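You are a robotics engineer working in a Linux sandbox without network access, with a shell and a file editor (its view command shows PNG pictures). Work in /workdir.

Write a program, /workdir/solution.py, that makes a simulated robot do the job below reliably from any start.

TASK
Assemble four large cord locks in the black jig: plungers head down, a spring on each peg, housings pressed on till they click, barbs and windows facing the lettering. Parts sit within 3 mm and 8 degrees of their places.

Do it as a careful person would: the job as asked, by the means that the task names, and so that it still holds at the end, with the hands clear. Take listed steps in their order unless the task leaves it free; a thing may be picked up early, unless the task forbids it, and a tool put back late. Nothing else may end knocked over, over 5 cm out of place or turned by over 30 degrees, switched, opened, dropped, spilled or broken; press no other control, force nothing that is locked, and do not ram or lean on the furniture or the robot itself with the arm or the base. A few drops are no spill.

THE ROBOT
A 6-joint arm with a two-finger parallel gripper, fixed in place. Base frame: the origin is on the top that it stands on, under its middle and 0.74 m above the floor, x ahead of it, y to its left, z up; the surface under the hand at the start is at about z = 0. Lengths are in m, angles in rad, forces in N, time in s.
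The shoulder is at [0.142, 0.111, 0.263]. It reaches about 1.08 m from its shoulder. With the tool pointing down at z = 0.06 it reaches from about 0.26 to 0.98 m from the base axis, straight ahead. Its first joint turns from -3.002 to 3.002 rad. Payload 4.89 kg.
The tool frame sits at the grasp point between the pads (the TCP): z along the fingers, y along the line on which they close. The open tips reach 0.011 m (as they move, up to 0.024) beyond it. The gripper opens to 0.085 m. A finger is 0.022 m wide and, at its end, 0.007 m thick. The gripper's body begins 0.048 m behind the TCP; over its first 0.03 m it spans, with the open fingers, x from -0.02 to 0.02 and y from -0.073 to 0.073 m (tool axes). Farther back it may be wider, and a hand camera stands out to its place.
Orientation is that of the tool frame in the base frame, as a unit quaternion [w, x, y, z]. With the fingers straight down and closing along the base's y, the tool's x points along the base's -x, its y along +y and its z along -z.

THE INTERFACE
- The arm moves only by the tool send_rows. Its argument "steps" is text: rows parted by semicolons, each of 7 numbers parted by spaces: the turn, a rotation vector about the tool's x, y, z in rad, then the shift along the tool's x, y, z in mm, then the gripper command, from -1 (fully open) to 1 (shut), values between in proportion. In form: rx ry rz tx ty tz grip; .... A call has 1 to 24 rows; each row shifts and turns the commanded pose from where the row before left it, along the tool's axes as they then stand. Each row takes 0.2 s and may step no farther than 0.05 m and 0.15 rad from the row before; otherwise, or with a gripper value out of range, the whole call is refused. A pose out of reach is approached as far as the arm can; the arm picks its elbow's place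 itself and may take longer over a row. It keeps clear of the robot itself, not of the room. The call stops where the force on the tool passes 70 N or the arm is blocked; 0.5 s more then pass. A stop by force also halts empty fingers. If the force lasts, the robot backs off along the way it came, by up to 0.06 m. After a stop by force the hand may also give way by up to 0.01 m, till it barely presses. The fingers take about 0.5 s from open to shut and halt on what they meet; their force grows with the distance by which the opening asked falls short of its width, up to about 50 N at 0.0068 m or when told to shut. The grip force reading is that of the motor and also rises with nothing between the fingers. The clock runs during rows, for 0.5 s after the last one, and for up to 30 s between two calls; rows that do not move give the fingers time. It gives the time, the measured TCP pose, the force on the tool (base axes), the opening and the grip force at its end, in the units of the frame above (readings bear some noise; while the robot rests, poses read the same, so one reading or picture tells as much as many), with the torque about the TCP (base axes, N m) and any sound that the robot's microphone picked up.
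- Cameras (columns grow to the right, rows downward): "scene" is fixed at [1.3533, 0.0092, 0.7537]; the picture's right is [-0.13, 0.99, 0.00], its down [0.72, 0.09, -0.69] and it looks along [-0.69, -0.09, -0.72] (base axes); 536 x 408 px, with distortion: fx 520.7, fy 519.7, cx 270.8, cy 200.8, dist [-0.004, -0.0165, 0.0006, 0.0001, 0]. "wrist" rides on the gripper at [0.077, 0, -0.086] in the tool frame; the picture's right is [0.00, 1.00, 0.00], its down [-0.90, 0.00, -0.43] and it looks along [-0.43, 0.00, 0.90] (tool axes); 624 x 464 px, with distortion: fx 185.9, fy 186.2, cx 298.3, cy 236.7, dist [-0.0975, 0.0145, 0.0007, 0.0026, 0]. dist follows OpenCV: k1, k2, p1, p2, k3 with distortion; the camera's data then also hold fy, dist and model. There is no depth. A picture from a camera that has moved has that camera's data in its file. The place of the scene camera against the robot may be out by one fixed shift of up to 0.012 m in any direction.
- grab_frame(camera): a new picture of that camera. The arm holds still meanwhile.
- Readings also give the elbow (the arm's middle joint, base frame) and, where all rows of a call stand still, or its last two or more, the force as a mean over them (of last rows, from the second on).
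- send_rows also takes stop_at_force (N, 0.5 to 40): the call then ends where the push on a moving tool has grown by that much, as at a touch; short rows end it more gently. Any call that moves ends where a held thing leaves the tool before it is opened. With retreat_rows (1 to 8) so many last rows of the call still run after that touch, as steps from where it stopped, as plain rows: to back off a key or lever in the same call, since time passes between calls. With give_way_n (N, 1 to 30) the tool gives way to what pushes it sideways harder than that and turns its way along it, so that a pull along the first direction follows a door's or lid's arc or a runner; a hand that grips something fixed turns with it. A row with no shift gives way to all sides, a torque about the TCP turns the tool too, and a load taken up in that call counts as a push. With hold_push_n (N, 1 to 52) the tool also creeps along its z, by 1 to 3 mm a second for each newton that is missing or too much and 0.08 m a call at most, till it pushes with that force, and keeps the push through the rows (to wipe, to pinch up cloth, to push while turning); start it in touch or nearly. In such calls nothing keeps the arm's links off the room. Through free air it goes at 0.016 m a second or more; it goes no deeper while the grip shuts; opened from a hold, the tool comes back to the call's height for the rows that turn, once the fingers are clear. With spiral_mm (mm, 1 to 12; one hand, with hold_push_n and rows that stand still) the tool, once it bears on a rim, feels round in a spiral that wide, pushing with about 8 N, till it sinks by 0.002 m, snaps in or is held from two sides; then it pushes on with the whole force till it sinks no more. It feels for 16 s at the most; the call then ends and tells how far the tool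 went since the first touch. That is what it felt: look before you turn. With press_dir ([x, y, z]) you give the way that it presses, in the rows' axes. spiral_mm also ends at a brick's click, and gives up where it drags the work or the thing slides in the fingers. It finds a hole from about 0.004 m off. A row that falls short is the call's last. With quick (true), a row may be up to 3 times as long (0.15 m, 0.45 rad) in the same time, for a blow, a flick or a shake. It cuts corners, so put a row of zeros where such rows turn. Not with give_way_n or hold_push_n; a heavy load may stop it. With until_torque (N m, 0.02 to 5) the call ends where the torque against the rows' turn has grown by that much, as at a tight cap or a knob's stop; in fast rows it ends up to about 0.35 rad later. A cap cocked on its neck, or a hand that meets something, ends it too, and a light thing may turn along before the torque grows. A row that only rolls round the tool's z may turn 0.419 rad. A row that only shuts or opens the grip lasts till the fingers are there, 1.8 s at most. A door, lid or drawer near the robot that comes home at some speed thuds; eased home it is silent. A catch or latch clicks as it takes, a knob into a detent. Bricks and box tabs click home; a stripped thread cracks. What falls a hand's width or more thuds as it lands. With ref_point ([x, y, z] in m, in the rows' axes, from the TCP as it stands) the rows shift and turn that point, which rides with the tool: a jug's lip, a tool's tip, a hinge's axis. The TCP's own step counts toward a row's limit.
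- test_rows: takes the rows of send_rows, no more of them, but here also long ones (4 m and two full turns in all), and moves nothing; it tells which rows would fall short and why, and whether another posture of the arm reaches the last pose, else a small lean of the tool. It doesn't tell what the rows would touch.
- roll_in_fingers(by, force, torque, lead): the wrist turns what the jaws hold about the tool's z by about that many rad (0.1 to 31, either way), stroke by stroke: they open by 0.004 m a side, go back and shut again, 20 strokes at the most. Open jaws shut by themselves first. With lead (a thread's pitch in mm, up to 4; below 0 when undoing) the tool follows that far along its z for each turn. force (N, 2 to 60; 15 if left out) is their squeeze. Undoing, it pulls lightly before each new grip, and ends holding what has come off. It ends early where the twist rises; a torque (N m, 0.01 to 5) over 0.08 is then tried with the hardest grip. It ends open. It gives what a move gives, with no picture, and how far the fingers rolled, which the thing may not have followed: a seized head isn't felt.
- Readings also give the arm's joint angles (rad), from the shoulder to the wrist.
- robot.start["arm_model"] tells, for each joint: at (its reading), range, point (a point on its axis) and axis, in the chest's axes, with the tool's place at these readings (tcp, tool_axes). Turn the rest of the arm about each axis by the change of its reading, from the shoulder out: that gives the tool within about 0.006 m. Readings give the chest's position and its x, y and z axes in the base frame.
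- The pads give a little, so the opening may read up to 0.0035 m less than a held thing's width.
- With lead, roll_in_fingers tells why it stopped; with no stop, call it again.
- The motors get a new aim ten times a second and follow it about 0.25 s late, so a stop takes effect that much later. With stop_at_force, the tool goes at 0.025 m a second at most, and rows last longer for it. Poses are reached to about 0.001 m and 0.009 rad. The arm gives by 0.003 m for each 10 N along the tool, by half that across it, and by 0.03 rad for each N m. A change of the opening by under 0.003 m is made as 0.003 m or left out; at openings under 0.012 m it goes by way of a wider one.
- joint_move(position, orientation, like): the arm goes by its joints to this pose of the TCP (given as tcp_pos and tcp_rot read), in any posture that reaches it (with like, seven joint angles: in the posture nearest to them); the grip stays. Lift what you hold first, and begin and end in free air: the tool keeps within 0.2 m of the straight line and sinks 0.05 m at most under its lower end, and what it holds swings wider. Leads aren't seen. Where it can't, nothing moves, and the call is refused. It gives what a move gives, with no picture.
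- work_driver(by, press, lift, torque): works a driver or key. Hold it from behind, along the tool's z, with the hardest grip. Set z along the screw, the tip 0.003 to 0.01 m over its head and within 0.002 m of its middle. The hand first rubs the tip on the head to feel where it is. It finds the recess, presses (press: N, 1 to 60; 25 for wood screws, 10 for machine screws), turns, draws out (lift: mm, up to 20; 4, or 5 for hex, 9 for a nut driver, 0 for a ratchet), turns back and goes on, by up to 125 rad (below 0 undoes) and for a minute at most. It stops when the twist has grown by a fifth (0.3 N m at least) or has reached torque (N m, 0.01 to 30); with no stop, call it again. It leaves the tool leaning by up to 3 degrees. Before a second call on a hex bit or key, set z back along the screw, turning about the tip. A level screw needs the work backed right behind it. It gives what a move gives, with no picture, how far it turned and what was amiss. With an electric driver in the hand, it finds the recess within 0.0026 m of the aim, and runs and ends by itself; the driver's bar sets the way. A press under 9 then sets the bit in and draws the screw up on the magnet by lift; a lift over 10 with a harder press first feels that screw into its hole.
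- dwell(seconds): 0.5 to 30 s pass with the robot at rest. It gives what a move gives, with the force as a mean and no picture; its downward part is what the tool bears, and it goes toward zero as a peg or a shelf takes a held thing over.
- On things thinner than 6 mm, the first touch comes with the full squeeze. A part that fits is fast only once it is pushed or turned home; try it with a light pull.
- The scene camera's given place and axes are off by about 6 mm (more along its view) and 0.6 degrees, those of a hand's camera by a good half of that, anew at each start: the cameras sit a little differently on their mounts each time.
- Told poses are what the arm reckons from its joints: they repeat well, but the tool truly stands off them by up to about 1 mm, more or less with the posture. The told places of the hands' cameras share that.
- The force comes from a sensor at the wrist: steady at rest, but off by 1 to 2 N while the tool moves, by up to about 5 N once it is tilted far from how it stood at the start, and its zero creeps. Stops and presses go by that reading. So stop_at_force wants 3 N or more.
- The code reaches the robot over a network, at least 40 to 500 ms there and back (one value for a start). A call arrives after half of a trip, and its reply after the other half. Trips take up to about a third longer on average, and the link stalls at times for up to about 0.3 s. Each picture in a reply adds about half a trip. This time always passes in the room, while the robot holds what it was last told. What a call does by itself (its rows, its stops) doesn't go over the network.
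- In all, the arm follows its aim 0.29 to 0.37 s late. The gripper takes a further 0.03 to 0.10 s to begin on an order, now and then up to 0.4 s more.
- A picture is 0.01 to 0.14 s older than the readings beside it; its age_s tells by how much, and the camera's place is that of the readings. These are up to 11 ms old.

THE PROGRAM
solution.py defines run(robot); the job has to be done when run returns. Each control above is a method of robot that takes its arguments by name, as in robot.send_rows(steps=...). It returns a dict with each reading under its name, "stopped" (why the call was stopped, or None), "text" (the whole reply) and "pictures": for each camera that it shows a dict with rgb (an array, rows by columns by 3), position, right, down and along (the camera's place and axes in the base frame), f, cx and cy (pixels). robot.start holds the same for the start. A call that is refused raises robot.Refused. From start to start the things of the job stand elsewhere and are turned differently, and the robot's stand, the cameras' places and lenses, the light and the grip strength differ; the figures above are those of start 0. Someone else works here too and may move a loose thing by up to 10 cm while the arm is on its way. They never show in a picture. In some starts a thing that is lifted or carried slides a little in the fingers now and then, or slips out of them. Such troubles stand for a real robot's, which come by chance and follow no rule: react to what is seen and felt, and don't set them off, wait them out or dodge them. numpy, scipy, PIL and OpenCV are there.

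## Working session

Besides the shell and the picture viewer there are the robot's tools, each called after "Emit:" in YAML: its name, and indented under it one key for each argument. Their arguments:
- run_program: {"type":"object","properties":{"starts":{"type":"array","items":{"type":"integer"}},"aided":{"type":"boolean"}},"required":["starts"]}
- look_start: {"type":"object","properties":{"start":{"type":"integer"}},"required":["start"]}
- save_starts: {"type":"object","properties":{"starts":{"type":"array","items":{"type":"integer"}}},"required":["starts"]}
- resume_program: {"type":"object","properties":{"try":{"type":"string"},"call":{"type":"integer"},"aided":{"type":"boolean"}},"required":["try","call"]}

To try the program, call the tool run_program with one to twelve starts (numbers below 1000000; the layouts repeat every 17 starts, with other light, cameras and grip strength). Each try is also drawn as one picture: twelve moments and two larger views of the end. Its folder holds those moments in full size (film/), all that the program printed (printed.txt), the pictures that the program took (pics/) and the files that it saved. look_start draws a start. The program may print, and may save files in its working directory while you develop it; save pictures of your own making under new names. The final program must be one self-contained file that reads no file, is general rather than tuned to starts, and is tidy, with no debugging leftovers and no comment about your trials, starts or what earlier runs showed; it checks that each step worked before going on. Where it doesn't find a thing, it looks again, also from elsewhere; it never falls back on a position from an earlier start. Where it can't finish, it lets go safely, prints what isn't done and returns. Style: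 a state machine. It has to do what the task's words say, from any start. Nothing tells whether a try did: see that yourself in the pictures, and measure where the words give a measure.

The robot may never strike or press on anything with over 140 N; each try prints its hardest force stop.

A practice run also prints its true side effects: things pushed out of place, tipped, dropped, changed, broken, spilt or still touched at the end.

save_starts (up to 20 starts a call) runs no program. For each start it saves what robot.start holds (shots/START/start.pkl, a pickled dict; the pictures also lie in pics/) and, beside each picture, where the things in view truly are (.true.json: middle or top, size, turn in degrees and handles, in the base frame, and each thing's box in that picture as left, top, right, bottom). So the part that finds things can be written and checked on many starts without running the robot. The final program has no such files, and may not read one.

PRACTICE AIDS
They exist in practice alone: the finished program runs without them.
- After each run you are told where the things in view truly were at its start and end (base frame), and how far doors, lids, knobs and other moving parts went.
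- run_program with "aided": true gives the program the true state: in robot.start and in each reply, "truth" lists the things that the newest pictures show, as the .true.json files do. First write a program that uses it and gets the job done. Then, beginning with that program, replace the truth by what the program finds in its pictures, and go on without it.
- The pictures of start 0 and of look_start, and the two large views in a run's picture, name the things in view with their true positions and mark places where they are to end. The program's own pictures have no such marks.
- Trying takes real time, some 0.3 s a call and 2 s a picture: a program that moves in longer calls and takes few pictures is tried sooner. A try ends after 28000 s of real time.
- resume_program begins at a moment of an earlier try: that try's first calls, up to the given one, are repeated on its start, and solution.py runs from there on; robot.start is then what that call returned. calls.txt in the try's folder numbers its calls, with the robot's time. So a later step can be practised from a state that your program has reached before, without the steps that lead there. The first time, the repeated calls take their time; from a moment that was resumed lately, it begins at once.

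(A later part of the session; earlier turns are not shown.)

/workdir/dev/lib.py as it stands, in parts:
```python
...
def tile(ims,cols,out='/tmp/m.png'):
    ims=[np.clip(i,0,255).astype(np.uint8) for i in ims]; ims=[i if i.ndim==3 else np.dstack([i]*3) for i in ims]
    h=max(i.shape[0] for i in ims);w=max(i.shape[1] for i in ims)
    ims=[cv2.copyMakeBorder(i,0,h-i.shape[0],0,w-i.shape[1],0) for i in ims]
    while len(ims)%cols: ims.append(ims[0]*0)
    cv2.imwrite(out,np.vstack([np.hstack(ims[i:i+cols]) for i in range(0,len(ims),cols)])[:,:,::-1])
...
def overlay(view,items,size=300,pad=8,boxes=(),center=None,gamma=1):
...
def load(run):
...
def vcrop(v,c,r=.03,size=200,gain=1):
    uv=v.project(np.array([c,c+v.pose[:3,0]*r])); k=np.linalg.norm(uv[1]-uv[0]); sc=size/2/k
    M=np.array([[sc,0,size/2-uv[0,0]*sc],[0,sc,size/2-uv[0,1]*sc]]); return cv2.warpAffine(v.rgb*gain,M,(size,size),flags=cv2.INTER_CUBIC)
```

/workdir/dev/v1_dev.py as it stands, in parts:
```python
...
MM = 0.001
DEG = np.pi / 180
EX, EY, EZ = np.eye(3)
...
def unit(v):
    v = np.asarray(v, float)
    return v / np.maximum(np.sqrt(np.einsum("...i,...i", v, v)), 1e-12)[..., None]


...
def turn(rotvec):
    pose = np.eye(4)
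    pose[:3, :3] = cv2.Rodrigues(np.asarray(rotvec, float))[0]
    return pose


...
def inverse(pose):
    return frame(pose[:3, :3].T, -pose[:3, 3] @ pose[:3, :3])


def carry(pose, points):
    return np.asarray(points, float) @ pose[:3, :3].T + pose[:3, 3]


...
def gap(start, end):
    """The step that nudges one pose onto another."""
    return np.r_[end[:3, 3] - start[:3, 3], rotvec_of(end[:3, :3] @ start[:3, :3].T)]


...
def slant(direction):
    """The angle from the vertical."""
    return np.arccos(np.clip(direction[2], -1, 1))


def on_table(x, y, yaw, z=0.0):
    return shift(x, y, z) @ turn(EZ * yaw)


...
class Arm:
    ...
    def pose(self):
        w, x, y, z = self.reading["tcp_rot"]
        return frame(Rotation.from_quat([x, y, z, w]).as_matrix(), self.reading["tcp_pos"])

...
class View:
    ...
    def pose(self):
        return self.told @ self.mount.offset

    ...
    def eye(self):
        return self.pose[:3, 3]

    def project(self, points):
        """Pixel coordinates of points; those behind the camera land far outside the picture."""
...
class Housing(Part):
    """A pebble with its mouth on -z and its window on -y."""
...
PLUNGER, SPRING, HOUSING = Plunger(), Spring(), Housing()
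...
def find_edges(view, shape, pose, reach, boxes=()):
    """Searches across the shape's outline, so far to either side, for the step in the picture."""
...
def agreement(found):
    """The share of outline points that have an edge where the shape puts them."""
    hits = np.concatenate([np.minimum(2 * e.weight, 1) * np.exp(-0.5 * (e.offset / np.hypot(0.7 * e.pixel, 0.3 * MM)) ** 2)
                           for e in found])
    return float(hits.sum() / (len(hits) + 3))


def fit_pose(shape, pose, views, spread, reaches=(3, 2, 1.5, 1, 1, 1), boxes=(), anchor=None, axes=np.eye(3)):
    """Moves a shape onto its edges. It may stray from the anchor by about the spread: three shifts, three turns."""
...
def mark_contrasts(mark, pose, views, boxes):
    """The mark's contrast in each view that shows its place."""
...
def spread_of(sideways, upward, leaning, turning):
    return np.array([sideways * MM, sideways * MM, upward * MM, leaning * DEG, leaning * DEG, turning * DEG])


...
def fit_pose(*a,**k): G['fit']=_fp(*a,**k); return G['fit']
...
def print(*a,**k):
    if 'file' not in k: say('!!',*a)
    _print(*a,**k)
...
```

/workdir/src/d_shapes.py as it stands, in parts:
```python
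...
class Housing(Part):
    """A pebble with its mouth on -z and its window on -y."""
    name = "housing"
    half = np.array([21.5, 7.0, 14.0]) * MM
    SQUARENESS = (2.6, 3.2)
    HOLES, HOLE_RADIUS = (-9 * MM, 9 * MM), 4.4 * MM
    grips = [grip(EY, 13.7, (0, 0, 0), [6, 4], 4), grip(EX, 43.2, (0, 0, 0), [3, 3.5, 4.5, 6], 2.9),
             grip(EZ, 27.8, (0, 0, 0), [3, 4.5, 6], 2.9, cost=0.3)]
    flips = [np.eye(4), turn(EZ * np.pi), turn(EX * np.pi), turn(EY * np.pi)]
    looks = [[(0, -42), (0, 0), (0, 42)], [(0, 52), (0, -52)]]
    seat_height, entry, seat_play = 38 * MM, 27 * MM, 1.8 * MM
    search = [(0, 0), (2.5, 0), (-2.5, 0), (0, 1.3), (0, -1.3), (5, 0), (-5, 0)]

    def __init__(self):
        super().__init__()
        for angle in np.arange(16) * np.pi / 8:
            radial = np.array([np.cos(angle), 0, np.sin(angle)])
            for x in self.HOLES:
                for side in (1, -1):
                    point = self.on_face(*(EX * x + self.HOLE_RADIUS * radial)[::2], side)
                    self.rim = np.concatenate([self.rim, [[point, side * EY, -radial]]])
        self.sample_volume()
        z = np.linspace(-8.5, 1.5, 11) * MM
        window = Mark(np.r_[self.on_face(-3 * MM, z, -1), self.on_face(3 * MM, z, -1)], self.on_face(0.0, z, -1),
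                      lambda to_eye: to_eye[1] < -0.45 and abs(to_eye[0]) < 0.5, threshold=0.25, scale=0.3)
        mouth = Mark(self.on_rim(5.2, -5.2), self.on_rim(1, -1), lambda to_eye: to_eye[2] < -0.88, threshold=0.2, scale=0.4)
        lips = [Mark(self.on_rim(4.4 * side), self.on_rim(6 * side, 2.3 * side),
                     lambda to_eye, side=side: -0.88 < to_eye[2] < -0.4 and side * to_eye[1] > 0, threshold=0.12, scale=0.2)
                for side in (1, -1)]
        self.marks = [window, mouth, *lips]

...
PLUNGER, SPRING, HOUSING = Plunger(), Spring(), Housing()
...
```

View /tmp/m.png

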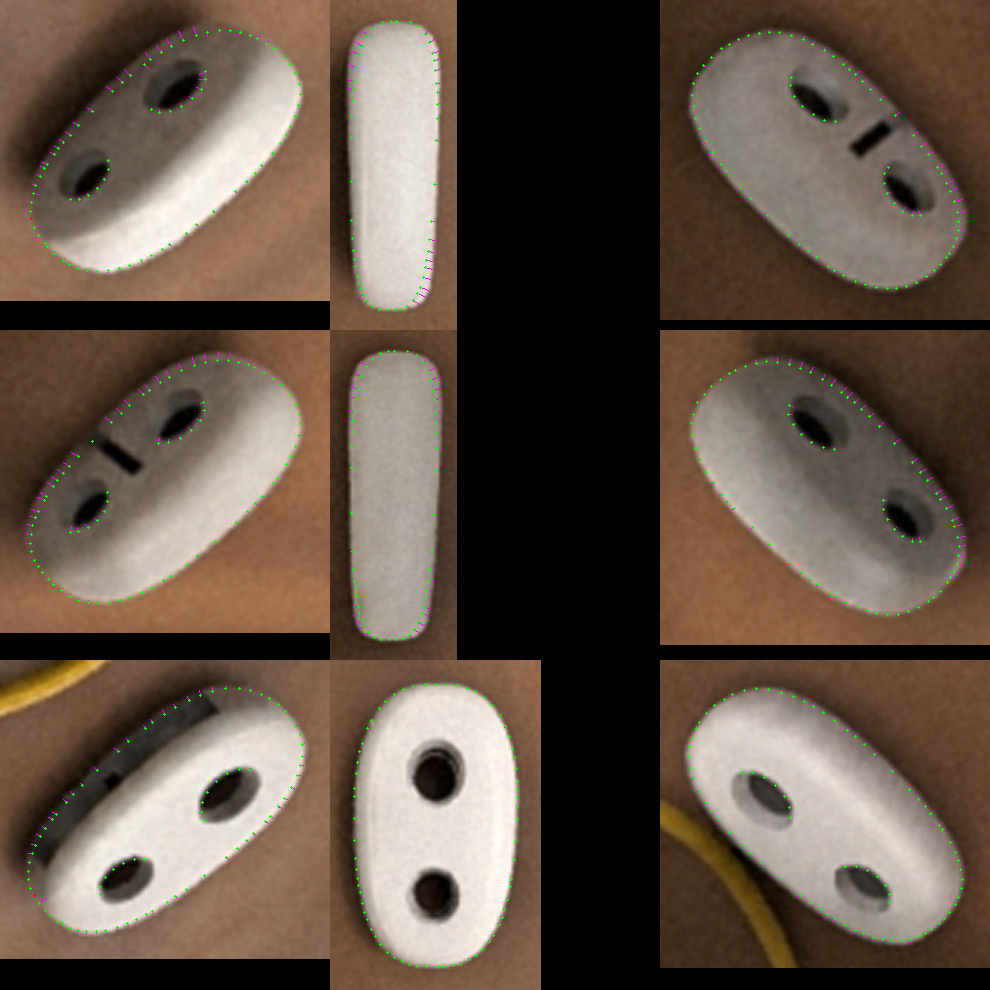

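```bash
cd /workdir; cat >> dev/t_shape.py <<'E'
import matplotlib; matplotlib.use('Agg'); import matplotlib.pyplot as plt
E
cat > dev/t_shape2.py <<'E'
exec(open('/workdir/dev/lib.py').read())
R=np.load('/tmp/sup.npy')
im=np.full((900,1400,3),255,np.uint8)
# half-plane envelopes: y-z section (|nx|<.25) and x-y section (|nz|<.3) for standing housings
k=(R[:,5]==0)
def env(N,h,off,sc=18):
    for n,d in zip(N,h):
        L=np.hypot(*n); n=n/L; p=n*d; t=np.array([-n[1],n[0]])
        a=(p-t*30)*sc*[1,-1]+off; b=(p+t*30)*sc*[1,-1]+off
        o=im.copy(); cv2.line(o,tuple(a.astype(int).tolist()),tuple(b.astype(int).tolist()),(0,0,0),1); im[:]=cv2.addWeighted(im,.75,o,.25,0)
s=k&(np.abs(R[:,0])<.08); print(s.sum())
a=np.degrees(np.arctan2(R[s,2],np.abs(R[s,1])))
for lo in range(-90,90,10):
    q=(a>=lo)&(a<lo+10)
    if q.sum()>3: print('yz',lo,q.sum(),'%.1f'%a[q].mean(),'h %.2f'%np.median(R[s][q,3]),'off %.2f'%np.median(R[s][q,4]))
s=k&(np.abs(R[:,2])<.3); a=np.degrees(np.arctan2(np.abs(R[s,0]),np.abs(R[s,1])))
for lo in range(0,90,10):
    q=(a>=lo)&(a<lo+10)
    if q.sum()>3: print('xy',lo,q.sum(),'%.1f'%a[q].mean(),'h %.2f'%np.median(R[s][q,3]),'off %.2f'%np.median(R[s][q,4]))
for t in (0,90):
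  print('tilt',t,'rows: |ny| bins; cols: angle in xz from -90 (mouth if standing) to 90')
  s=R[:,5]==t; a=np.degrees(np.arctan2(R[s,2],np.abs(R[s,0]))); ny=np.abs(R[s,1])
  for y0 in np.arange(0,1,.15):
    print('%.2f'%y0,' '.join('%5.2f'%np.median(R[s][q,4]) if (q:=(a>=lo)&(a<lo+20)&(ny>=y0)&(ny<y0+.15)).sum()>3 else '    .' for lo in range(-90,90,20)))
E
python dev/t_shape2.py
```

```text
692
yz -50 87 -48.8 h 13.52 off 0.81
yz -40 188 -37.9 h 12.57 off 0.98
yz 0 149 4.5 h 7.74 off 0.32
yz 40 185 47.8 h 12.99 off 0.34
yz 50 83 57.6 h 13.47 off 0.09
xy 0 326 4.6 h 8.33 off 0.45
xy 10 178 14.3 h 10.86 off 0.94
xy 20 76 23.9 h 13.54 off 1.12
xy 30 63 34.0 h 15.79 off 0.89
xy 40 43 45.5 h 18.04 off 0.49
xy 50 79 58.0 h 20.09 off 0.43
xy 60 103 66.2 h 20.85 off 0.27
xy 70 297 75.7 h 21.38 off 0.14
xy 80 508 86.1 h 21.51 off -0.03
tilt 0 rows: |ny| bins; cols: angle in xz from -90 (mouth if standing) to 90
0.00     .     .     .     .  0.05 -0.05     .     .     .
0.15     .     .     .  0.05  0.13 -0.06 -0.09     .     .
0.30     .     .     .  0.31  0.34  0.01  0.03  0.04     .
0.45     .  0.61  0.52  0.54     .  0.20  0.17  0.14  0.08
0.60  0.81  0.88  0.87  0.84     .  0.50     .  0.25  0.32
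0.75  0.99  1.04     .     .     .  0.91     .     .     .
0.90     .     .     .     .     .  0.95  0.55  0.37  0.25
tilt 90 rows: |ny| bins; cols: angle in xz from -90 (mouth if standing) to 90
0.00 -0.14 -0.15     .  0.03  0.02  0.01     . -0.20 -0.13
0.15     . -0.17 -0.07 -0.05  0.00 -0.06 -0.05 -0.16 -0.21
0.30     .     .  0.46  0.34  0.11  0.06  0.21     .     .
0.45  0.76  0.73 -0.60  0.37     .  0.16  0.49  0.41  0.44
0.60  0.67  0.63  0.44     .     .     .  0.27  0.28  0.38
0.75  0.51  0.58     .     .     .     .     .  0.25  0.13
0.90     .     .     .     .     .     .     .     .     .
```

```bash
cd /workdir; cat > dev/t_stand2.py <<'E'
exec(open('/workdir/dev/lib.py').read())
d=load('020_start0')
import collections
names=collections.OrderedDict()
for x in d['shots']: names.setdefault(x['name'],[]).append(x)
ims=[]
for k in ('inspect516','inspect590','inspect700','inspect1010'):
    S=names[k]; V=[x['view'] for x in S]
    t=[t for t in S[-1]['truth'] if t['name']=='large lock housing' and t['tilt']==0 and t['centre'][2]<.02][0]
    th=fit_pose(HOUSING,on_table(*t['centre'][:2],t['yaw']*DEG,.014),V,spread_of(2,.1,.1,3))
    print(k)
    for f in HOUSING.flips:
        print('  ',[np.round(mark_contrasts(m,th.pose@f,V,[]),2).tolist() for m in HOUSING.marks])
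    for v in V:
        if HOUSING.marks[0].shows_from(unit(carry(inverse(th.pose),v.eye))):
            c=th.place; im=vcrop(v,c,.028,400); uv=v.project(np.array([c,c+v.pose[:3,0]*.028])); sc=200/np.linalg.norm(uv[1]-uv[0])
            for P,col in((HOUSING.marks[0].bright,(0,255,0)),(HOUSING.marks[0].dark,(255,0,0))):
                for q in (v.project(carry(th.pose,P))-uv[0])*sc+200: cv2.circle(im,tuple(q.astype(int).tolist()),2,col,-1)
            ims.append(im)
tile(ims,4)
E
python dev/t_stand2.py
```

```text
inspect516
   [[1.5499999523162842, 1.6100000143051147], [], [], []]
   [[-0.05999999865889549, -0.0], [], [], []]
   [[-0.019999999552965164, -0.009999999776482582], [-0.10000000149011612], [0.09000000357627869, 0.05999999865889549], [0.20999999344348907, 0.2199999988079071]]
   [[0.8600000143051147, 0.8500000238418579], [-0.10000000149011612], [0.20999999344348907, 0.2199999988079071], [0.09000000357627869, 0.05999999865889549]]
inspect590
   [[2.130000114440918, 2.0199999809265137], [], [], []]
   [[-0.009999999776482582, 0.019999999552965164], [], [], []]
   [[0.009999999776482582, -0.0], [-0.07999999821186066], [0.12999999523162842, 0.1899999976158142], [0.07999999821186066, 0.1599999964237213]]
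   [[1.0299999713897705, 0.8299999833106995], [-0.07999999821186066], [0.07999999821186066, 0.1599999964237213], [0.12999999523162842, 0.1899999976158142]]
inspect700
   [[2.059999942779541, 1.649999976158142], [], [], []]
   [[-0.03999999910593033, 0.009999999776482582], [], [], []]
   [[0.0, -0.009999999776482582], [-0.09000000357627869], [0.07999999821186066, 0.09000000357627869], [0.25, 0.28999999165534973]]
   [[1.149999976158142, 0.7300000190734863], [-0.09000000357627869], [0.25, 0.28999999165534973], [0.07999999821186066, 0.09000000357627869]]
inspect1010
   [[1.2300000190734863, 1.6799999475479126], [], [], []]
   [[-0.009999999776482582, -0.019999999552965164], [], [], []]
   [[-0.009999999776482582, -0.009999999776482582], [-0.10000000149011612], [0.09000000357627869, 0.029999999329447746], [0.25999999046325684, 0.33000001311302185]]
   [[0.6499999761581421, 0.6800000071525574], [-0.10000000149011612], [0.25999999046325684, 0.33000001311302185], [0.09000000357627869, 0.029999999329447746]]
```

View /tmp/m.png

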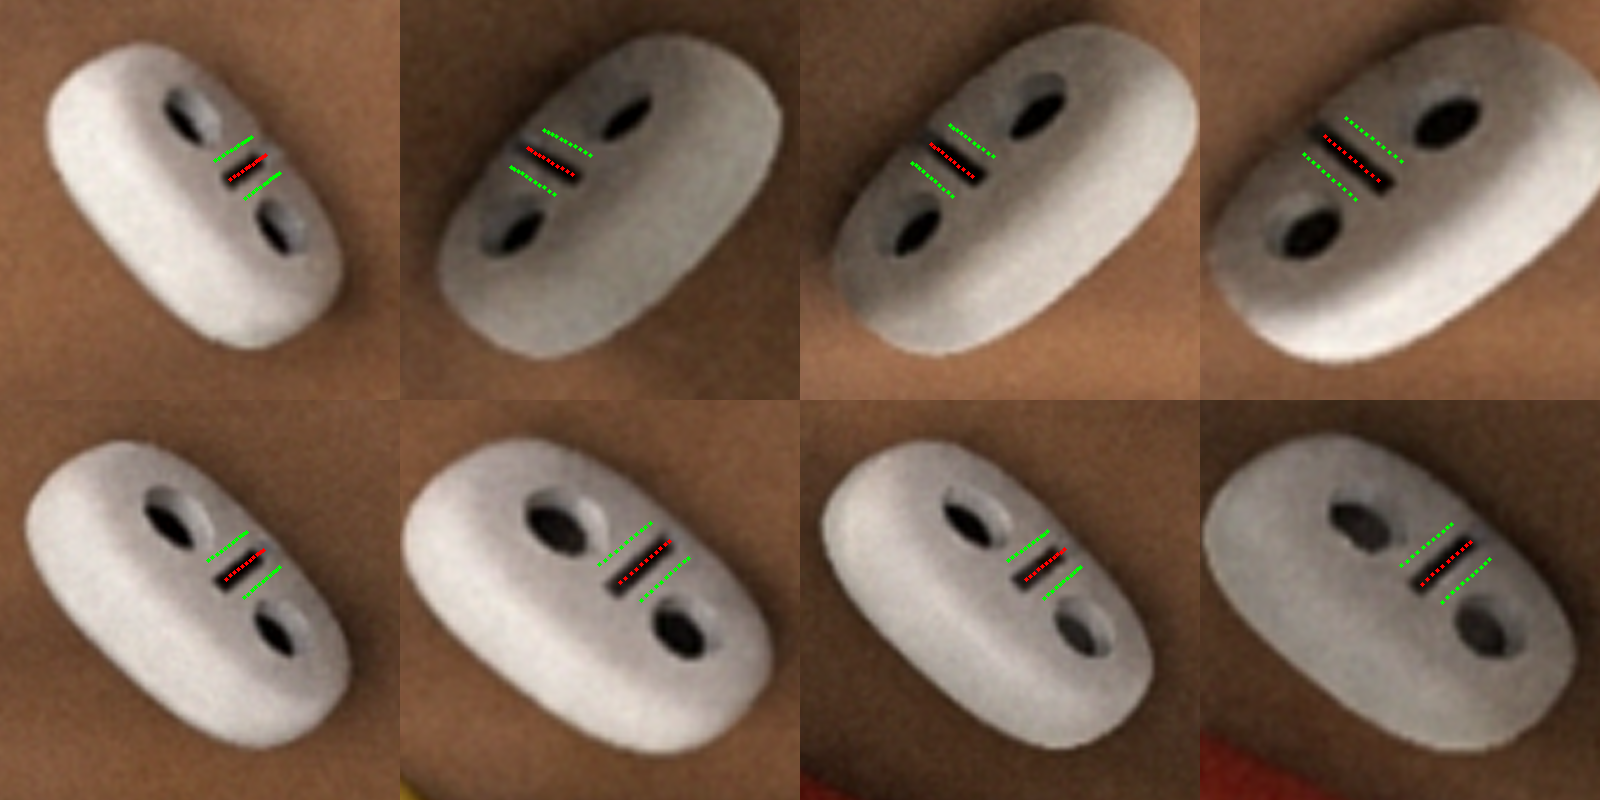

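```bash
cd /workdir; cat > dev/t_shape3.py <<'E'
exec(open('/workdir/dev/lib.py').read())
d=load('020_start0')
import collections
names=collections.OrderedDict()
for x in d['shots']: names.setdefault(x['name'],[]).append(x)
sets=[]
for k,S in names.items():
    if not k.startswith('inspect') or int(k[7:])<330: continue
    v=S[1]['view']; T=[t for t in S[-1]['truth'] if t['name']=='large lock housing' and t['centre'][2]<.02]
    t=min(T,key=lambda t:np.linalg.norm(np.array(t['centre'])[:2]-v.eye[:2]))
    p=on_table(*t['centre'][:2],t['yaw']*DEG,t['centre'][2])
    if t['tilt']==90: p=p@turn(EX*np.pi/2)
    sets.append((p,[x['view'] for x in S][:3],t['tilt']))
for sq,half,hr in [((2.6,3.2),(21.5,7,14),4.4),((2.6,4.2),(21.5,7,14),4.4),((2.6,5),(21.5,7,14),4.4),((2.6,6),(21.5,7,14),4.4),((2.6,5),(21.5,7,13.8),4.4),((2.55,4.5),(21.4,7.2,13.8),4.4),((2.55,4.5),(21.4,7.2,13.8),4.2),((2.55,4.5),(21.4,7.2,13.8),4.6)]:
    Housing.SQUARENESS=sq; Housing.half=np.array(half)*MM; Housing.HOLE_RADIUS=hr*MM; H=Housing()
    out={0:[],90:[]}
    for p,V,t in sets:
        a=fit_pose(H,p,V,spread_of(4,.5,1,15)); b=fit_pose(H,p@turn(EX*7*DEG),V,spread_of(4,2,25,25))
        g=gap(p,a.pose)
        out[t].append([a.agreement,b.agreement,slant(b.pose[:3,:3]@(p[:3,:3].T@EZ))/DEG,*(g[:3]/MM),abs(g[5])/DEG])
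    print(sq,half,hr,'stand',np.mean(out[0],0),'lie',np.mean(out[90],0))
E
python dev/t_shape3.py
```

```text
(2.6, 3.2) (21.5, 7, 14) 4.4 stand [0.61 0.67 7.41 0.18 0.3  0.09 0.99] lie [ 0.78  0.79  1.82  0.11  0.61 -0.07  0.22]
(2.6, 4.2) (21.5, 7, 14) 4.4 stand [ 0.85  0.86  0.36  0.16  0.28 -0.37  0.28] lie [ 0.9   0.9   0.41  0.14  0.44 -0.33  0.25]
(2.6, 5) (21.5, 7, 14) 4.4 stand [ 0.86  0.86  0.86  0.16  0.28 -0.44  0.22] lie [ 0.84  0.84  0.43  0.19  0.44 -0.55  0.28]
(2.6, 6) (21.5, 7, 14) 4.4 stand [ 0.73  0.74  4.15  0.2   0.32 -0.46  0.21] lie [ 0.73  0.73  0.63  0.24  0.43 -0.81  0.26]
(2.6, 5) (21.5, 7, 13.8) 4.4 stand [ 0.88  0.88  0.62  0.16  0.27 -0.41  0.22] lie [ 0.89  0.89  0.54  0.18  0.48 -0.46  0.26]
(2.55, 4.5) (21.4, 7.2, 13.8) 4.4 stand [ 0.89  0.89  0.54  0.15  0.3  -0.31  0.24] lie [ 0.92  0.92  0.73  0.12  0.5  -0.37  0.22]
(2.55, 4.5) (21.4, 7.2, 13.8) 4.2 stand [ 0.88  0.88  0.66  0.16  0.31 -0.29  0.24] lie [ 0.9   0.9   1.1   0.12  0.5  -0.38  0.23]
(2.55, 4.5) (21.4, 7.2, 13.8) 4.6 stand [ 0.89  0.89  0.48  0.15  0.3  -0.34  0.24] lie [ 0.93  0.93  0.48  0.12  0.49 -0.34  0.21]
```

```bash
cd /workdir; sed -n 1,75p runs/020_start0/log.txt | cut -c1-200
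```

```text
   0    0 == find_jig 0 None
   6    9 == calibrate 0 None
  37   64 jig [752.2 -144.1 0.0 | -180.0 0.0 0.0] mount [-1.5 -2.7 3.9 | -0.2 0.2 0.2] [('h', 0.79), ('h', 0.76), ('h', 0.75), ('h', 0.87), ('p', 0.73), ('p', 0.72), ('p', 0.67), ('p', 0.76), ('p', 0.
  43   93 insp plunger [741.4 -105.0 10.6 | 2.3 -0.1 -0.2] 0.71 lead 2.6 true [ 741 -105   12] y2 t0 d[-0.4  0.  -0.2]
  43   93 == fit 0 plunger
  43   93 pick w6.5 o14.5 tilt 0 camz 0.00 held [0.0 0.0 27.5 | 0.0 0.0 180.0] under 13.9
  47  103    there True 0.88 [-0.1   0.05  0.  ]
  55  116    lifted w 6.5 [741.2 -104.7 30.7 | 2.4 -0.1 -0.1] true [ 741 -105   33] y2 t2 d[-0.2 -0.3  0.7]
  58  124    carried w 6.5 [829.7 -144.4 44.3 | 179.9 0.0 0.2] true [ 830 -144   46] y180 t1 d[0.3 0.4 0.1]
  60  128    feel left 5.1 under 32.3 xy [ 0.24 -0.96] F [ 0.  -1.2  0.8] 
  66  138    feel left 5.0 under 32.3 xy [ 0.14 -0.56] F [ 0.3 -0.9  0.6] 
  68  142    feel left 6.0 under 33.3 xy [ 0.14 -1.46] F [ 0.5 -3.3 -1.2] 
  80  158 seated True [0.4 -0.1 -0.1 | -0.3 0.1 -1.0] 0.71 lead 2.9 true [ 830 -144   28] y180 t0 d[ 0.2 -0.1 -0.3]
  86  168 insp plunger [850.8 -180.0 10.7 | -144.6 -0.1 -0.1] 0.66 lead 2.4 true [ 851 -180   12] y-144 t0 d[ 0.2  0.  -0.3]
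  86  168 == stand_up 1 plunger
  86  168 pick w31.6 o43.6 tilt 0 camz 0.00 held [-6.5 0.0 23.0 | 90.0 0.0 180.0] under 10.7
  90  179    there True 0.75 [ 0.47 -0.03 -0.01]
  95  187    lifted w 31.7 [850.7 -179.9 31.0 | -144.5 0.1 0.1] true [ 851 -180   33] y-144 t0 d[ 0.3 -0.1  0.4]
  97  192    carried w 31.7 [566.0 -198.8 45.9 | 120.1 -0.2 0.2] true [ 566 -199   48] y120 t0 d[ 0.  -0.2  0.5]
  99  198    feel left 4.9 under 11.4 xy [ 0.44 -0.2 ] F [ 0.  -0.8  0.5] 
 110  218 insp plunger [566.5 -199.2 10.5 | 119.7 -0.1 -0.3] 0.71 lead 2.6 true [ 566 -199   12] y120 t0 d[-0.5  0.2 -0.1]
 110  218 == fit 1 plunger
 110  218 pick w6.5 o18.5 tilt 0 camz 0.00 held [0.0 0.0 27.5 | 0.0 0.0 180.0] under 13.7
 113  230    there True 0.85 [-0.15  0.09  0.01]
 118  238    lifted w 6.5 [566.6 -199.1 30.7 | 119.7 0.0 -0.2] true [ 566 -199   33] y120 t2 d[-0.6  0.1  0.7]
 120  242    carried w 6.5 [778.2 -143.9 44.4 | 179.9 0.0 0.0] true [ 778 -144   46] y180 t2 d[-0.2 -0.1  0. ]
 122  246    feel left 4.5 under 33.3 xy [-0.23 -0.13] F [ 0.6 -0.8  0.8] 
 124  250    feel left 4.2 under 33.0 xy [-0.33  0.17] F [ 0.4 -0.3 -0.1] 
 129  258    feel left 6.1 under 34.9 xy [ 0.27 -0.83] F [ 0.8 -2.1 -0.2] 
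 141  274 seated True [0.9 -0.5 -0.3 | -0.2 -0.1 -2.3] 0.72 lead 2.8 true [ 777 -144   28] y180 t0 d[-0.3 -0.4 -0.1]
 149  293 insp plunger [943.4 -120.2 10.7 | -124.7 0.0 0.7] 0.73 lead 1.5 true [ 943 -121   12] y-125 t0 d[-0.3 -0.8 -0.3]
 149  293 == fit 2 plunger
 149  293 pick w6.5 o18.5 tilt 0 camz 0.00 held [0.0 0.0 27.5 | 0.0 0.0 180.0] under 14.0
 152  301    there True 0.77 [ 0.04 -0.16  0.  ]
 160  314    lifted w 6.5 [943.5 -120.4 30.9 | -124.8 -0.2 -0.2] true [ 943 -121   33] y-125 t2 d[-0.5 -0.6  0.5]
 162  317    carried w 6.5 [726.2 -143.7 45.4 | -179.9 -0.2 0.2] true [ 726 -144   47] y-180 t2 d[-0.2 -0.3 -0. ]
 168  328    feel left 2.2 under 30.7 xy [-0.47  0.  ] F [ 0.2 -0.9  0.4] 
 178  340 seated True [0.6 0.1 -0.3 | 0.1 0.1 0.7] 0.71 lead 2.5 true [ 726 -144   28] y-180 t0 d[ 0.4  0.2 -0. ]
 184  349 insp plunger [865.7 27.4 10.6 | -42.1 -0.1 -0.5] 0.73 lead 2.4 true [866  27  12] y-42 t0 d[ 0.3 -0.4 -0.2]
 184  349 == fit 3 plunger
 184  349 pick w6.5 o18.5 tilt 0 camz 0.00 held [0.0 0.0 27.5 | 0.0 0.0 180.0] under 13.8
 188  360    there True 0.80 [ 0.09 -0.15  0.01]
 193  368    lifted w 6.5 [865.6 27.7 30.4 | -42.1 0.0 0.1] true [866  28  32] y-42 t1 d[0.4 0.3 0. ]
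 195  374    carried w 6.5 [674.3 -144.3 45.0 | -179.9 -0.1 -0.2] true [ 674 -144   47] y-180 t2 d[-0.3  0.3  0.4]
 200  384    feel left 1.8 under 29.2 xy [-0.16 -0.76] F [ 0.7 -1.9  0.8] 
 210  395 seated True [0.5 -0.1 -0.4 | -0.0 -0.3 0.9] 0.72 lead 2.9 true [ 674 -144   28] y-180 t0 d[0.3 0.  0. ]
 216  402 == fit 0 spring
 216  402 pick w4.3 o16.3 tilt 0 camz 0.00 held [0.0 0.0 25.2 | 180.0 0.0 180.0] under 24.0
 225  420    lifted w 4.7 [551.7 -79.1 42.6 | 92.1 -0.1 0.1] true [552 -79  43] y-178 t1 d[0.3 0.1 0.4]
 227  424    carried w 4.7 [829.3 -143.0 61.9 | 0.2 -0.0 0.1] true [ 829 -143   62] y90 t1 d[-0.3  0.   0.1]
 230  431    feel left 2.6 under 40.9 xy [ 0.11 -0.11] F [ 0.4 -1.   0.8] 
 241  449    feel left 4.1 under 47.6 xy [ 0.6  -0.01] F [ 0.8 -0.9  0. ] 
 250  459 == fit 1 spring
 250  459 pick w4.3 o16.3 tilt 0 camz 0.00 held [0.0 0.0 25.2 | 180.0 0.0 180.0] under 24.0
 260  478    lifted w 4.7 [590.0 -77.5 43.0 | 92.2 0.1 -0.1] true [590 -78  43] y-178 t1 d[-0.  -0.5  0. ]
 262  483    carried w 4.7 [777.3 -143.1 62.0 | 0.1 0.1 0.2] true [ 777 -143   62] y90 t1 d[-0.3  0.1  0. ]
 268  495    feel left 2.4 under 40.4 xy [ 0.15 -0.53] F [-0.4 -0.9  0.5] 
 277  509    feel left 3.9 under 47.3 xy [0.58 0.27] F [ 0.  -0.7  0.7] 
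 286  519 == fit 2 spring
 286  519 pick w4.3 o16.3 tilt 0 camz 0.00 held [0.0 0.0 25.2 | 180.0 0.0 180.0] under 24.0
 293  534    lifted w 4.7 [627.6 -76.1 43.4 | 92.3 -0.1 -0.1] true [628 -77  44] y-178 t1 d[ 0.4 -0.9  0.6]
 295  538    carried w 4.7 [725.2 -144.4 61.4 | 0.1 0.2 -0.1] true [ 725 -144   61] y90 t1 d[-0.2  0.4 -0.4]
 297  544    feel left 2.7 under 40.9 xy [ 0.07 -0.11] F [ 0.8 -1.1  0.1] 
 304  554    feel left 4.1 under 47.6 xy [-0.34 -0.11] F [ 0.8 -0.8  0.6] 
 313  564 == fit 3 spring
 313  564 pick w4.3 o16.3 tilt 0 camz 0.00 held [0.0 0.0 25.2 | 180.0 0.0 180.0] under 24.0
 321  580    lifted w 4.7 [665.8 -74.6 42.8 | 92.1 0.1 -0.2] true [666 -75  43] y-178 t1 d[ 0.2 -0.4  0.2]
 323  584    carried w 4.7 [673.3 -144.4 62.0 | -0.2 0.0 0.3] true [ 673 -144   62] y90 t1 d[-0.3  0.4 -0. ]
 329  596    feel left 2.7 under 41.1 xy [-0.38 -0.17] F [ 0.6 -1.1  1.1] 
 336  606    feel left 3.9 under 47.4 xy [ 0.7  -0.07] F [ 0.3 -1.3  0.4] 
 345  624 insp housing [923.8 -181.3 6.7 | -147.3 0.0 90.3] 0.83 lead 1.5 true [ 924 -182    7] y-148 t90 d[ 0.2 -0.7  0.3]
 345  624 == stand_up 0 housing
 345  624 pick w43.2 o55.2 tilt 45 camz 0.71 held [-6.5 -0.0 18.5 | 90.0 0.0 -134.7] under 1.0
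 349  635    there True 0.91 [ 0.33 -0.25  0.  ]
 354  646    feel left 2.6 under 0.1 xy [-0.42  0.46] F [ 3.7 -0.8  1.5] 
```

```bash
cd /workdir; python - <<'E'
import re
f='src/d_shapes.py'; s=open(f).read()
s=s.replace("half = np.array([21.5, 7.0, 14.0]) * MM","half = np.array([21.4, 7.1, 13.85]) * MM").replace("SQUARENESS = (2.6, 3.2)","SQUARENESS = (2.55, 4.5)").replace("(-9 * MM, 9 * MM), 4.4 * MM","(-9 * MM, 9 * MM), 4.55 * MM")
s=s.replace("z = np.linspace(-8.5, 1.5, 11) * MM","z = np.linspace(-8.5, -4.5, 9) * MM")
open(f,'w').write(s)
E
cat > dev/t_shape4.py <<'E'
exec(open('/workdir/dev/lib.py').read())
d=load('020_start0')
import collections
names=collections.OrderedDict()
for x in d['shots']: names.setdefault(x['name'],[]).append(x)
ims=[]
for k in ('inspect37','inspect102','inspect178'):
    S=names[k]; v=S[1]['view']; T=[t for t in S[-1]['truth'] if t['name']=='large lock plunger' and t['centre'][2]<.02]
    t=min(T,key=lambda t:np.linalg.norm(np.array(t['centre'])[:2]-v.eye[:2]))
    V=[x['view'] for x in S]
    th=fit_pose(PLUNGER,on_table(*t['centre'][:2],t['yaw']*DEG,.01075),V,spread_of(4,.5,1,15))
    print([round(agreement([find_edges(v,PLUNGER,th.pose,1.5*MM)]),2) for v in V])
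    ims+=[overlay(v,[(PLUNGER,th.pose)],size=400) for v in V]
tile(ims,3)
E
python dev/t_shape4.py; cat dev/t_marks.py; cat dev/t_insp.py
```

```text
[0.36, 0.81, 0.91]
[0.56, 0.68, 0.84]
[0.56, 0.72, 0.88]
exec(open('/workdir/dev/lib.py').read())
OUT=pickle.load(open('dev/insp.pkl','rb')); D={}; L=[]
for run,i,name,pose in OUT:
    if run not in D: D={run:load(run)}
    XX=[x for x in D[run]['shots'] if x['name']=='part%d'%i]; X=[x['view'] for x in XX]
    if name=='plunger' and pose[2,2]>.9:
        t=min([t for x in XX for t in x['truth'] if t['name']=='large lock plunger'],key=lambda t:np.linalg.norm(pose[:3,3]-t['centre']))
        th=Thing(PLUNGER,pose); l1=read_marks(th,X[:3],[]); ok1=np.cos(heading(th.pose)-t['yaw']*DEG)>0; l2=read_marks(th,X,[])
        L.append('P %s %s %.1f %s %.1f'%(run[9:],ok1,l1,np.cos(heading(th.pose)-t['yaw']*DEG)>0,l2))
    if name=='housing':
        th=Thing(HOUSING,pose); lead=read_marks(th,X,[])
        f=lambda ms,F:np.array([c for m in ms for c in mark_contrasts(m,th.pose@F,X,[])])
        L.append('H %s lead %.1f %s %s'%(run[9:],lead,f(HOUSING.marks[1:],np.eye(4)),f(HOUSING.marks[1:],HOUSING.flips[2])))
print('; '.join(sorted(L)).replace('array',''))
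exec(open('/workdir/dev/lib.py').read())
OUT=[];E=[]
for run in sys.argv[1].split(','):
    d=load(run); sc=scout(d); b=sc.bench; sc.map_obstacles(vs(d,'over')); e=[]
    for i,(name,pose,merit) in enumerate(d['parts']):
        X=[x for x in d['shots'] if x['name']=='part%d'%i]
        if len(X)<3: continue
        truth=[t for x in X for t in x['truth']]
        T=[t for t in truth if t['name'] in('large lock plunger','large lock housing') and np.linalg.norm(pose[:3,3]-t['centre'])<.03]
        t0=time.time(); found=sc.rescan(pose[:3,3],[x['view'] for x in X[:3]]); dt=time.time()-t0
        for p in found:
            ok,txt,dist=judge(p,truth)
            if not ok or p.merit<.7 or abs(p.pose[2,2]*p.pose[2,1])>.1: print(run,i,'ok ' if ok else 'BAD',txt,'%.1fs'%dt)
            if ok and np.linalg.norm(p.place-pose[:3,3])<.012:
                OUT.append((run,i,p.shape.name,p.pose)); t=min(T,key=lambda t:np.linalg.norm(p.place-t['centre']))
                e.append(np.r_[(p.place-t['centre'])[:2]/MM,((p.place-t['centre'])*[1,1,0]@X[1]['view'].tool[:3,:2])/MM,p.merit,dt])
        if T and not found: print(run,i,'MISSED')
    e=np.array(e); print(run,len(e),'mean world xy, tool xy, merit, s',e.mean(0),'sd',e.std(0))
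pickle.dump(OUT,open('dev/insp.pkl','wb'))
```

View /tmp/m.png

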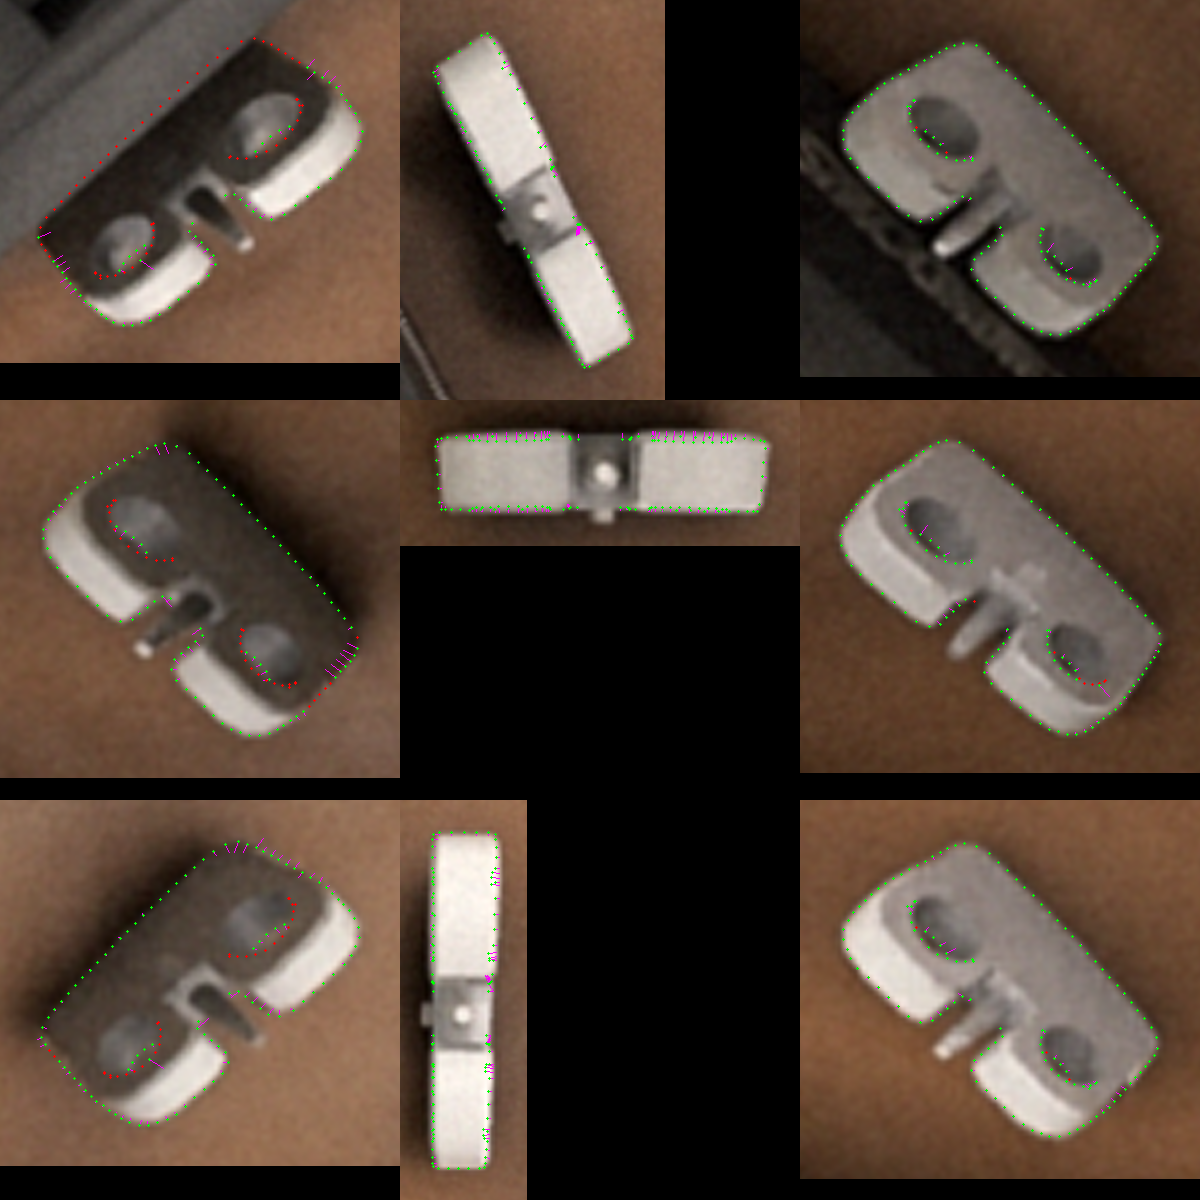

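```bash
cd /workdir; time python dev/t_insp.py 019_start3,019_start6,019_start7,019_start9,019_start11,019_start13 2>&1 | cut -c1-150; python dev/t_marks.py | tr ';' '\n' | grep -v "True.*True" | cut -c1-110 | tr '\n' ';'; python dev/t_stand2.py | head -5 | cut -c1-200
```

```text
019_start3 2 ok  H 0.75(0.88) d[-0.1 -0.3 -0.4] tilt 126/127 h 2.8s
019_start3 4 ok  H 0.81(0.90) d[ 0.2 -0.4 -0.4] tilt 53/127 h 2.8s
019_start3 8 ok  H 0.81(0.85) d[ 0.4 -0.5  0.1] tilt 53/127 h 2.8s
019_start3 5 mean world xy, tool xy, merit, s [-0.19 -0.54 -0.23 -0.1   0.84  2.43] sd [0.23 0.15 0.42 0.4  0.07 0.47]
019_start6 1 ok  H 0.83(0.87) d[-0.4  0.2 -0.3] tilt 108/108 h 3.7s
019_start6 6 ok  P 0.70(0.74) d[ 0.3 -0.5  0.4] tilt 0/0 p 2.6s
019_start6 7 mean world xy, tool xy, merit, s [-0.05  0.11  0.09  0.06  0.84  2.12] sd [0.55 0.39 0.23 0.63 0.07 1.01]
019_start7 8 ok  P 0.69(0.68) d[-0.3 -0.1  0.3] tilt 0/0 p 1.6s
019_start7 7 mean world xy, tool xy, merit, s [-0.07  0.04 -0.06  0.02  0.81  1.6 ] sd [0.23 0.25 0.18 0.29 0.1  1.06]
019_start9 1 mean world xy, tool xy, merit, s [0.05 0.26 0.19 0.18 0.88 3.08] sd [0. 0. 0. 0. 0. 0.]
019_start11 2 ok  H 0.85(0.90) d[ 0.1  0.8 -0.6] tilt 126/126 h 1.1s
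019_start11 8 ok  P 0.70(0.71) d[0.2 0.6 0.3] tilt 1/0 p 1.9s
019_start11 6 mean world xy, tool xy, merit, s [ 0.    0.23 -0.24  0.12  0.82  1.09] sd [0.3  0.37 0.37 0.26 0.08 0.48]
019_start13 7 BAD P 0.40(0.40) d[ 2.3  6.  -0.1] tilt 152/0 p 2.7s
019_start13 5 mean world xy, tool xy, merit, s [ 0.31 -0.37 -0.46 -0.11  0.85  1.3 ] sd [0.19 0.16 0.06 0.23 0.07 0.76]
H 11 lead 1.6 [0.7  0.49] []; H 11 lead 1.8 [0.35] [-0.]; H 11 lead 2.0 [0.37] [-0.03]; H 11 lead 2.2 [0.36] [-0.08]; H 13 lead 1.2 [0.22] [-0.02]; H 13 lead 1.9 [0.4] [0.02]; H 13 lead 2.3 [0.38] [-0.13]; H 3 lead 0.9 [0.18] [0.]; H 3 lead 1.7 [0.86 0.21] []; H 3 lead 2.3 [0.39] [-0.07]; H 3 lead 6.0 [0.24] [-0.02]; H 6 lead 1.7 [0.33] [-0.02]; H 6 lead 1.8 [0.29] [-0.08]; H 6 lead 2.1 [0.35] [-0.14]; H 6 lead 2.5 [0.58] [-0.12]; H 7 lead 1.8 [0.28] [-0.13]; H 7 lead 1.8 [0.28] [-0.15]; H 7 lead 1.8 [0.29] [-0.07]; H 7 lead 1.8 [0.36] [0.]; H 9 lead 2.2 [0.36] [-0.08];inspect516
   [[0.49000000953674316, 0.9599999785423279], [], [], []]
   [[-0.07999999821186066, -0.009999999776482582], [], [], []]
   [[0.009999999776482582, 0.0], [-0.10000000149011612], [0.05000000074505806, 0.029999999329447746], [0.10999999940395355, 0.10999999940395355]]
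   [[0.0, 0.03999999910593033], [-0.10000000149011612], [0.10999999940395355, 0.10999999940395355], [0.05000000074505806, 0.029999999329447746]]
real	1m22.204s
user	1m32.120s
sys	0m0.585s
```

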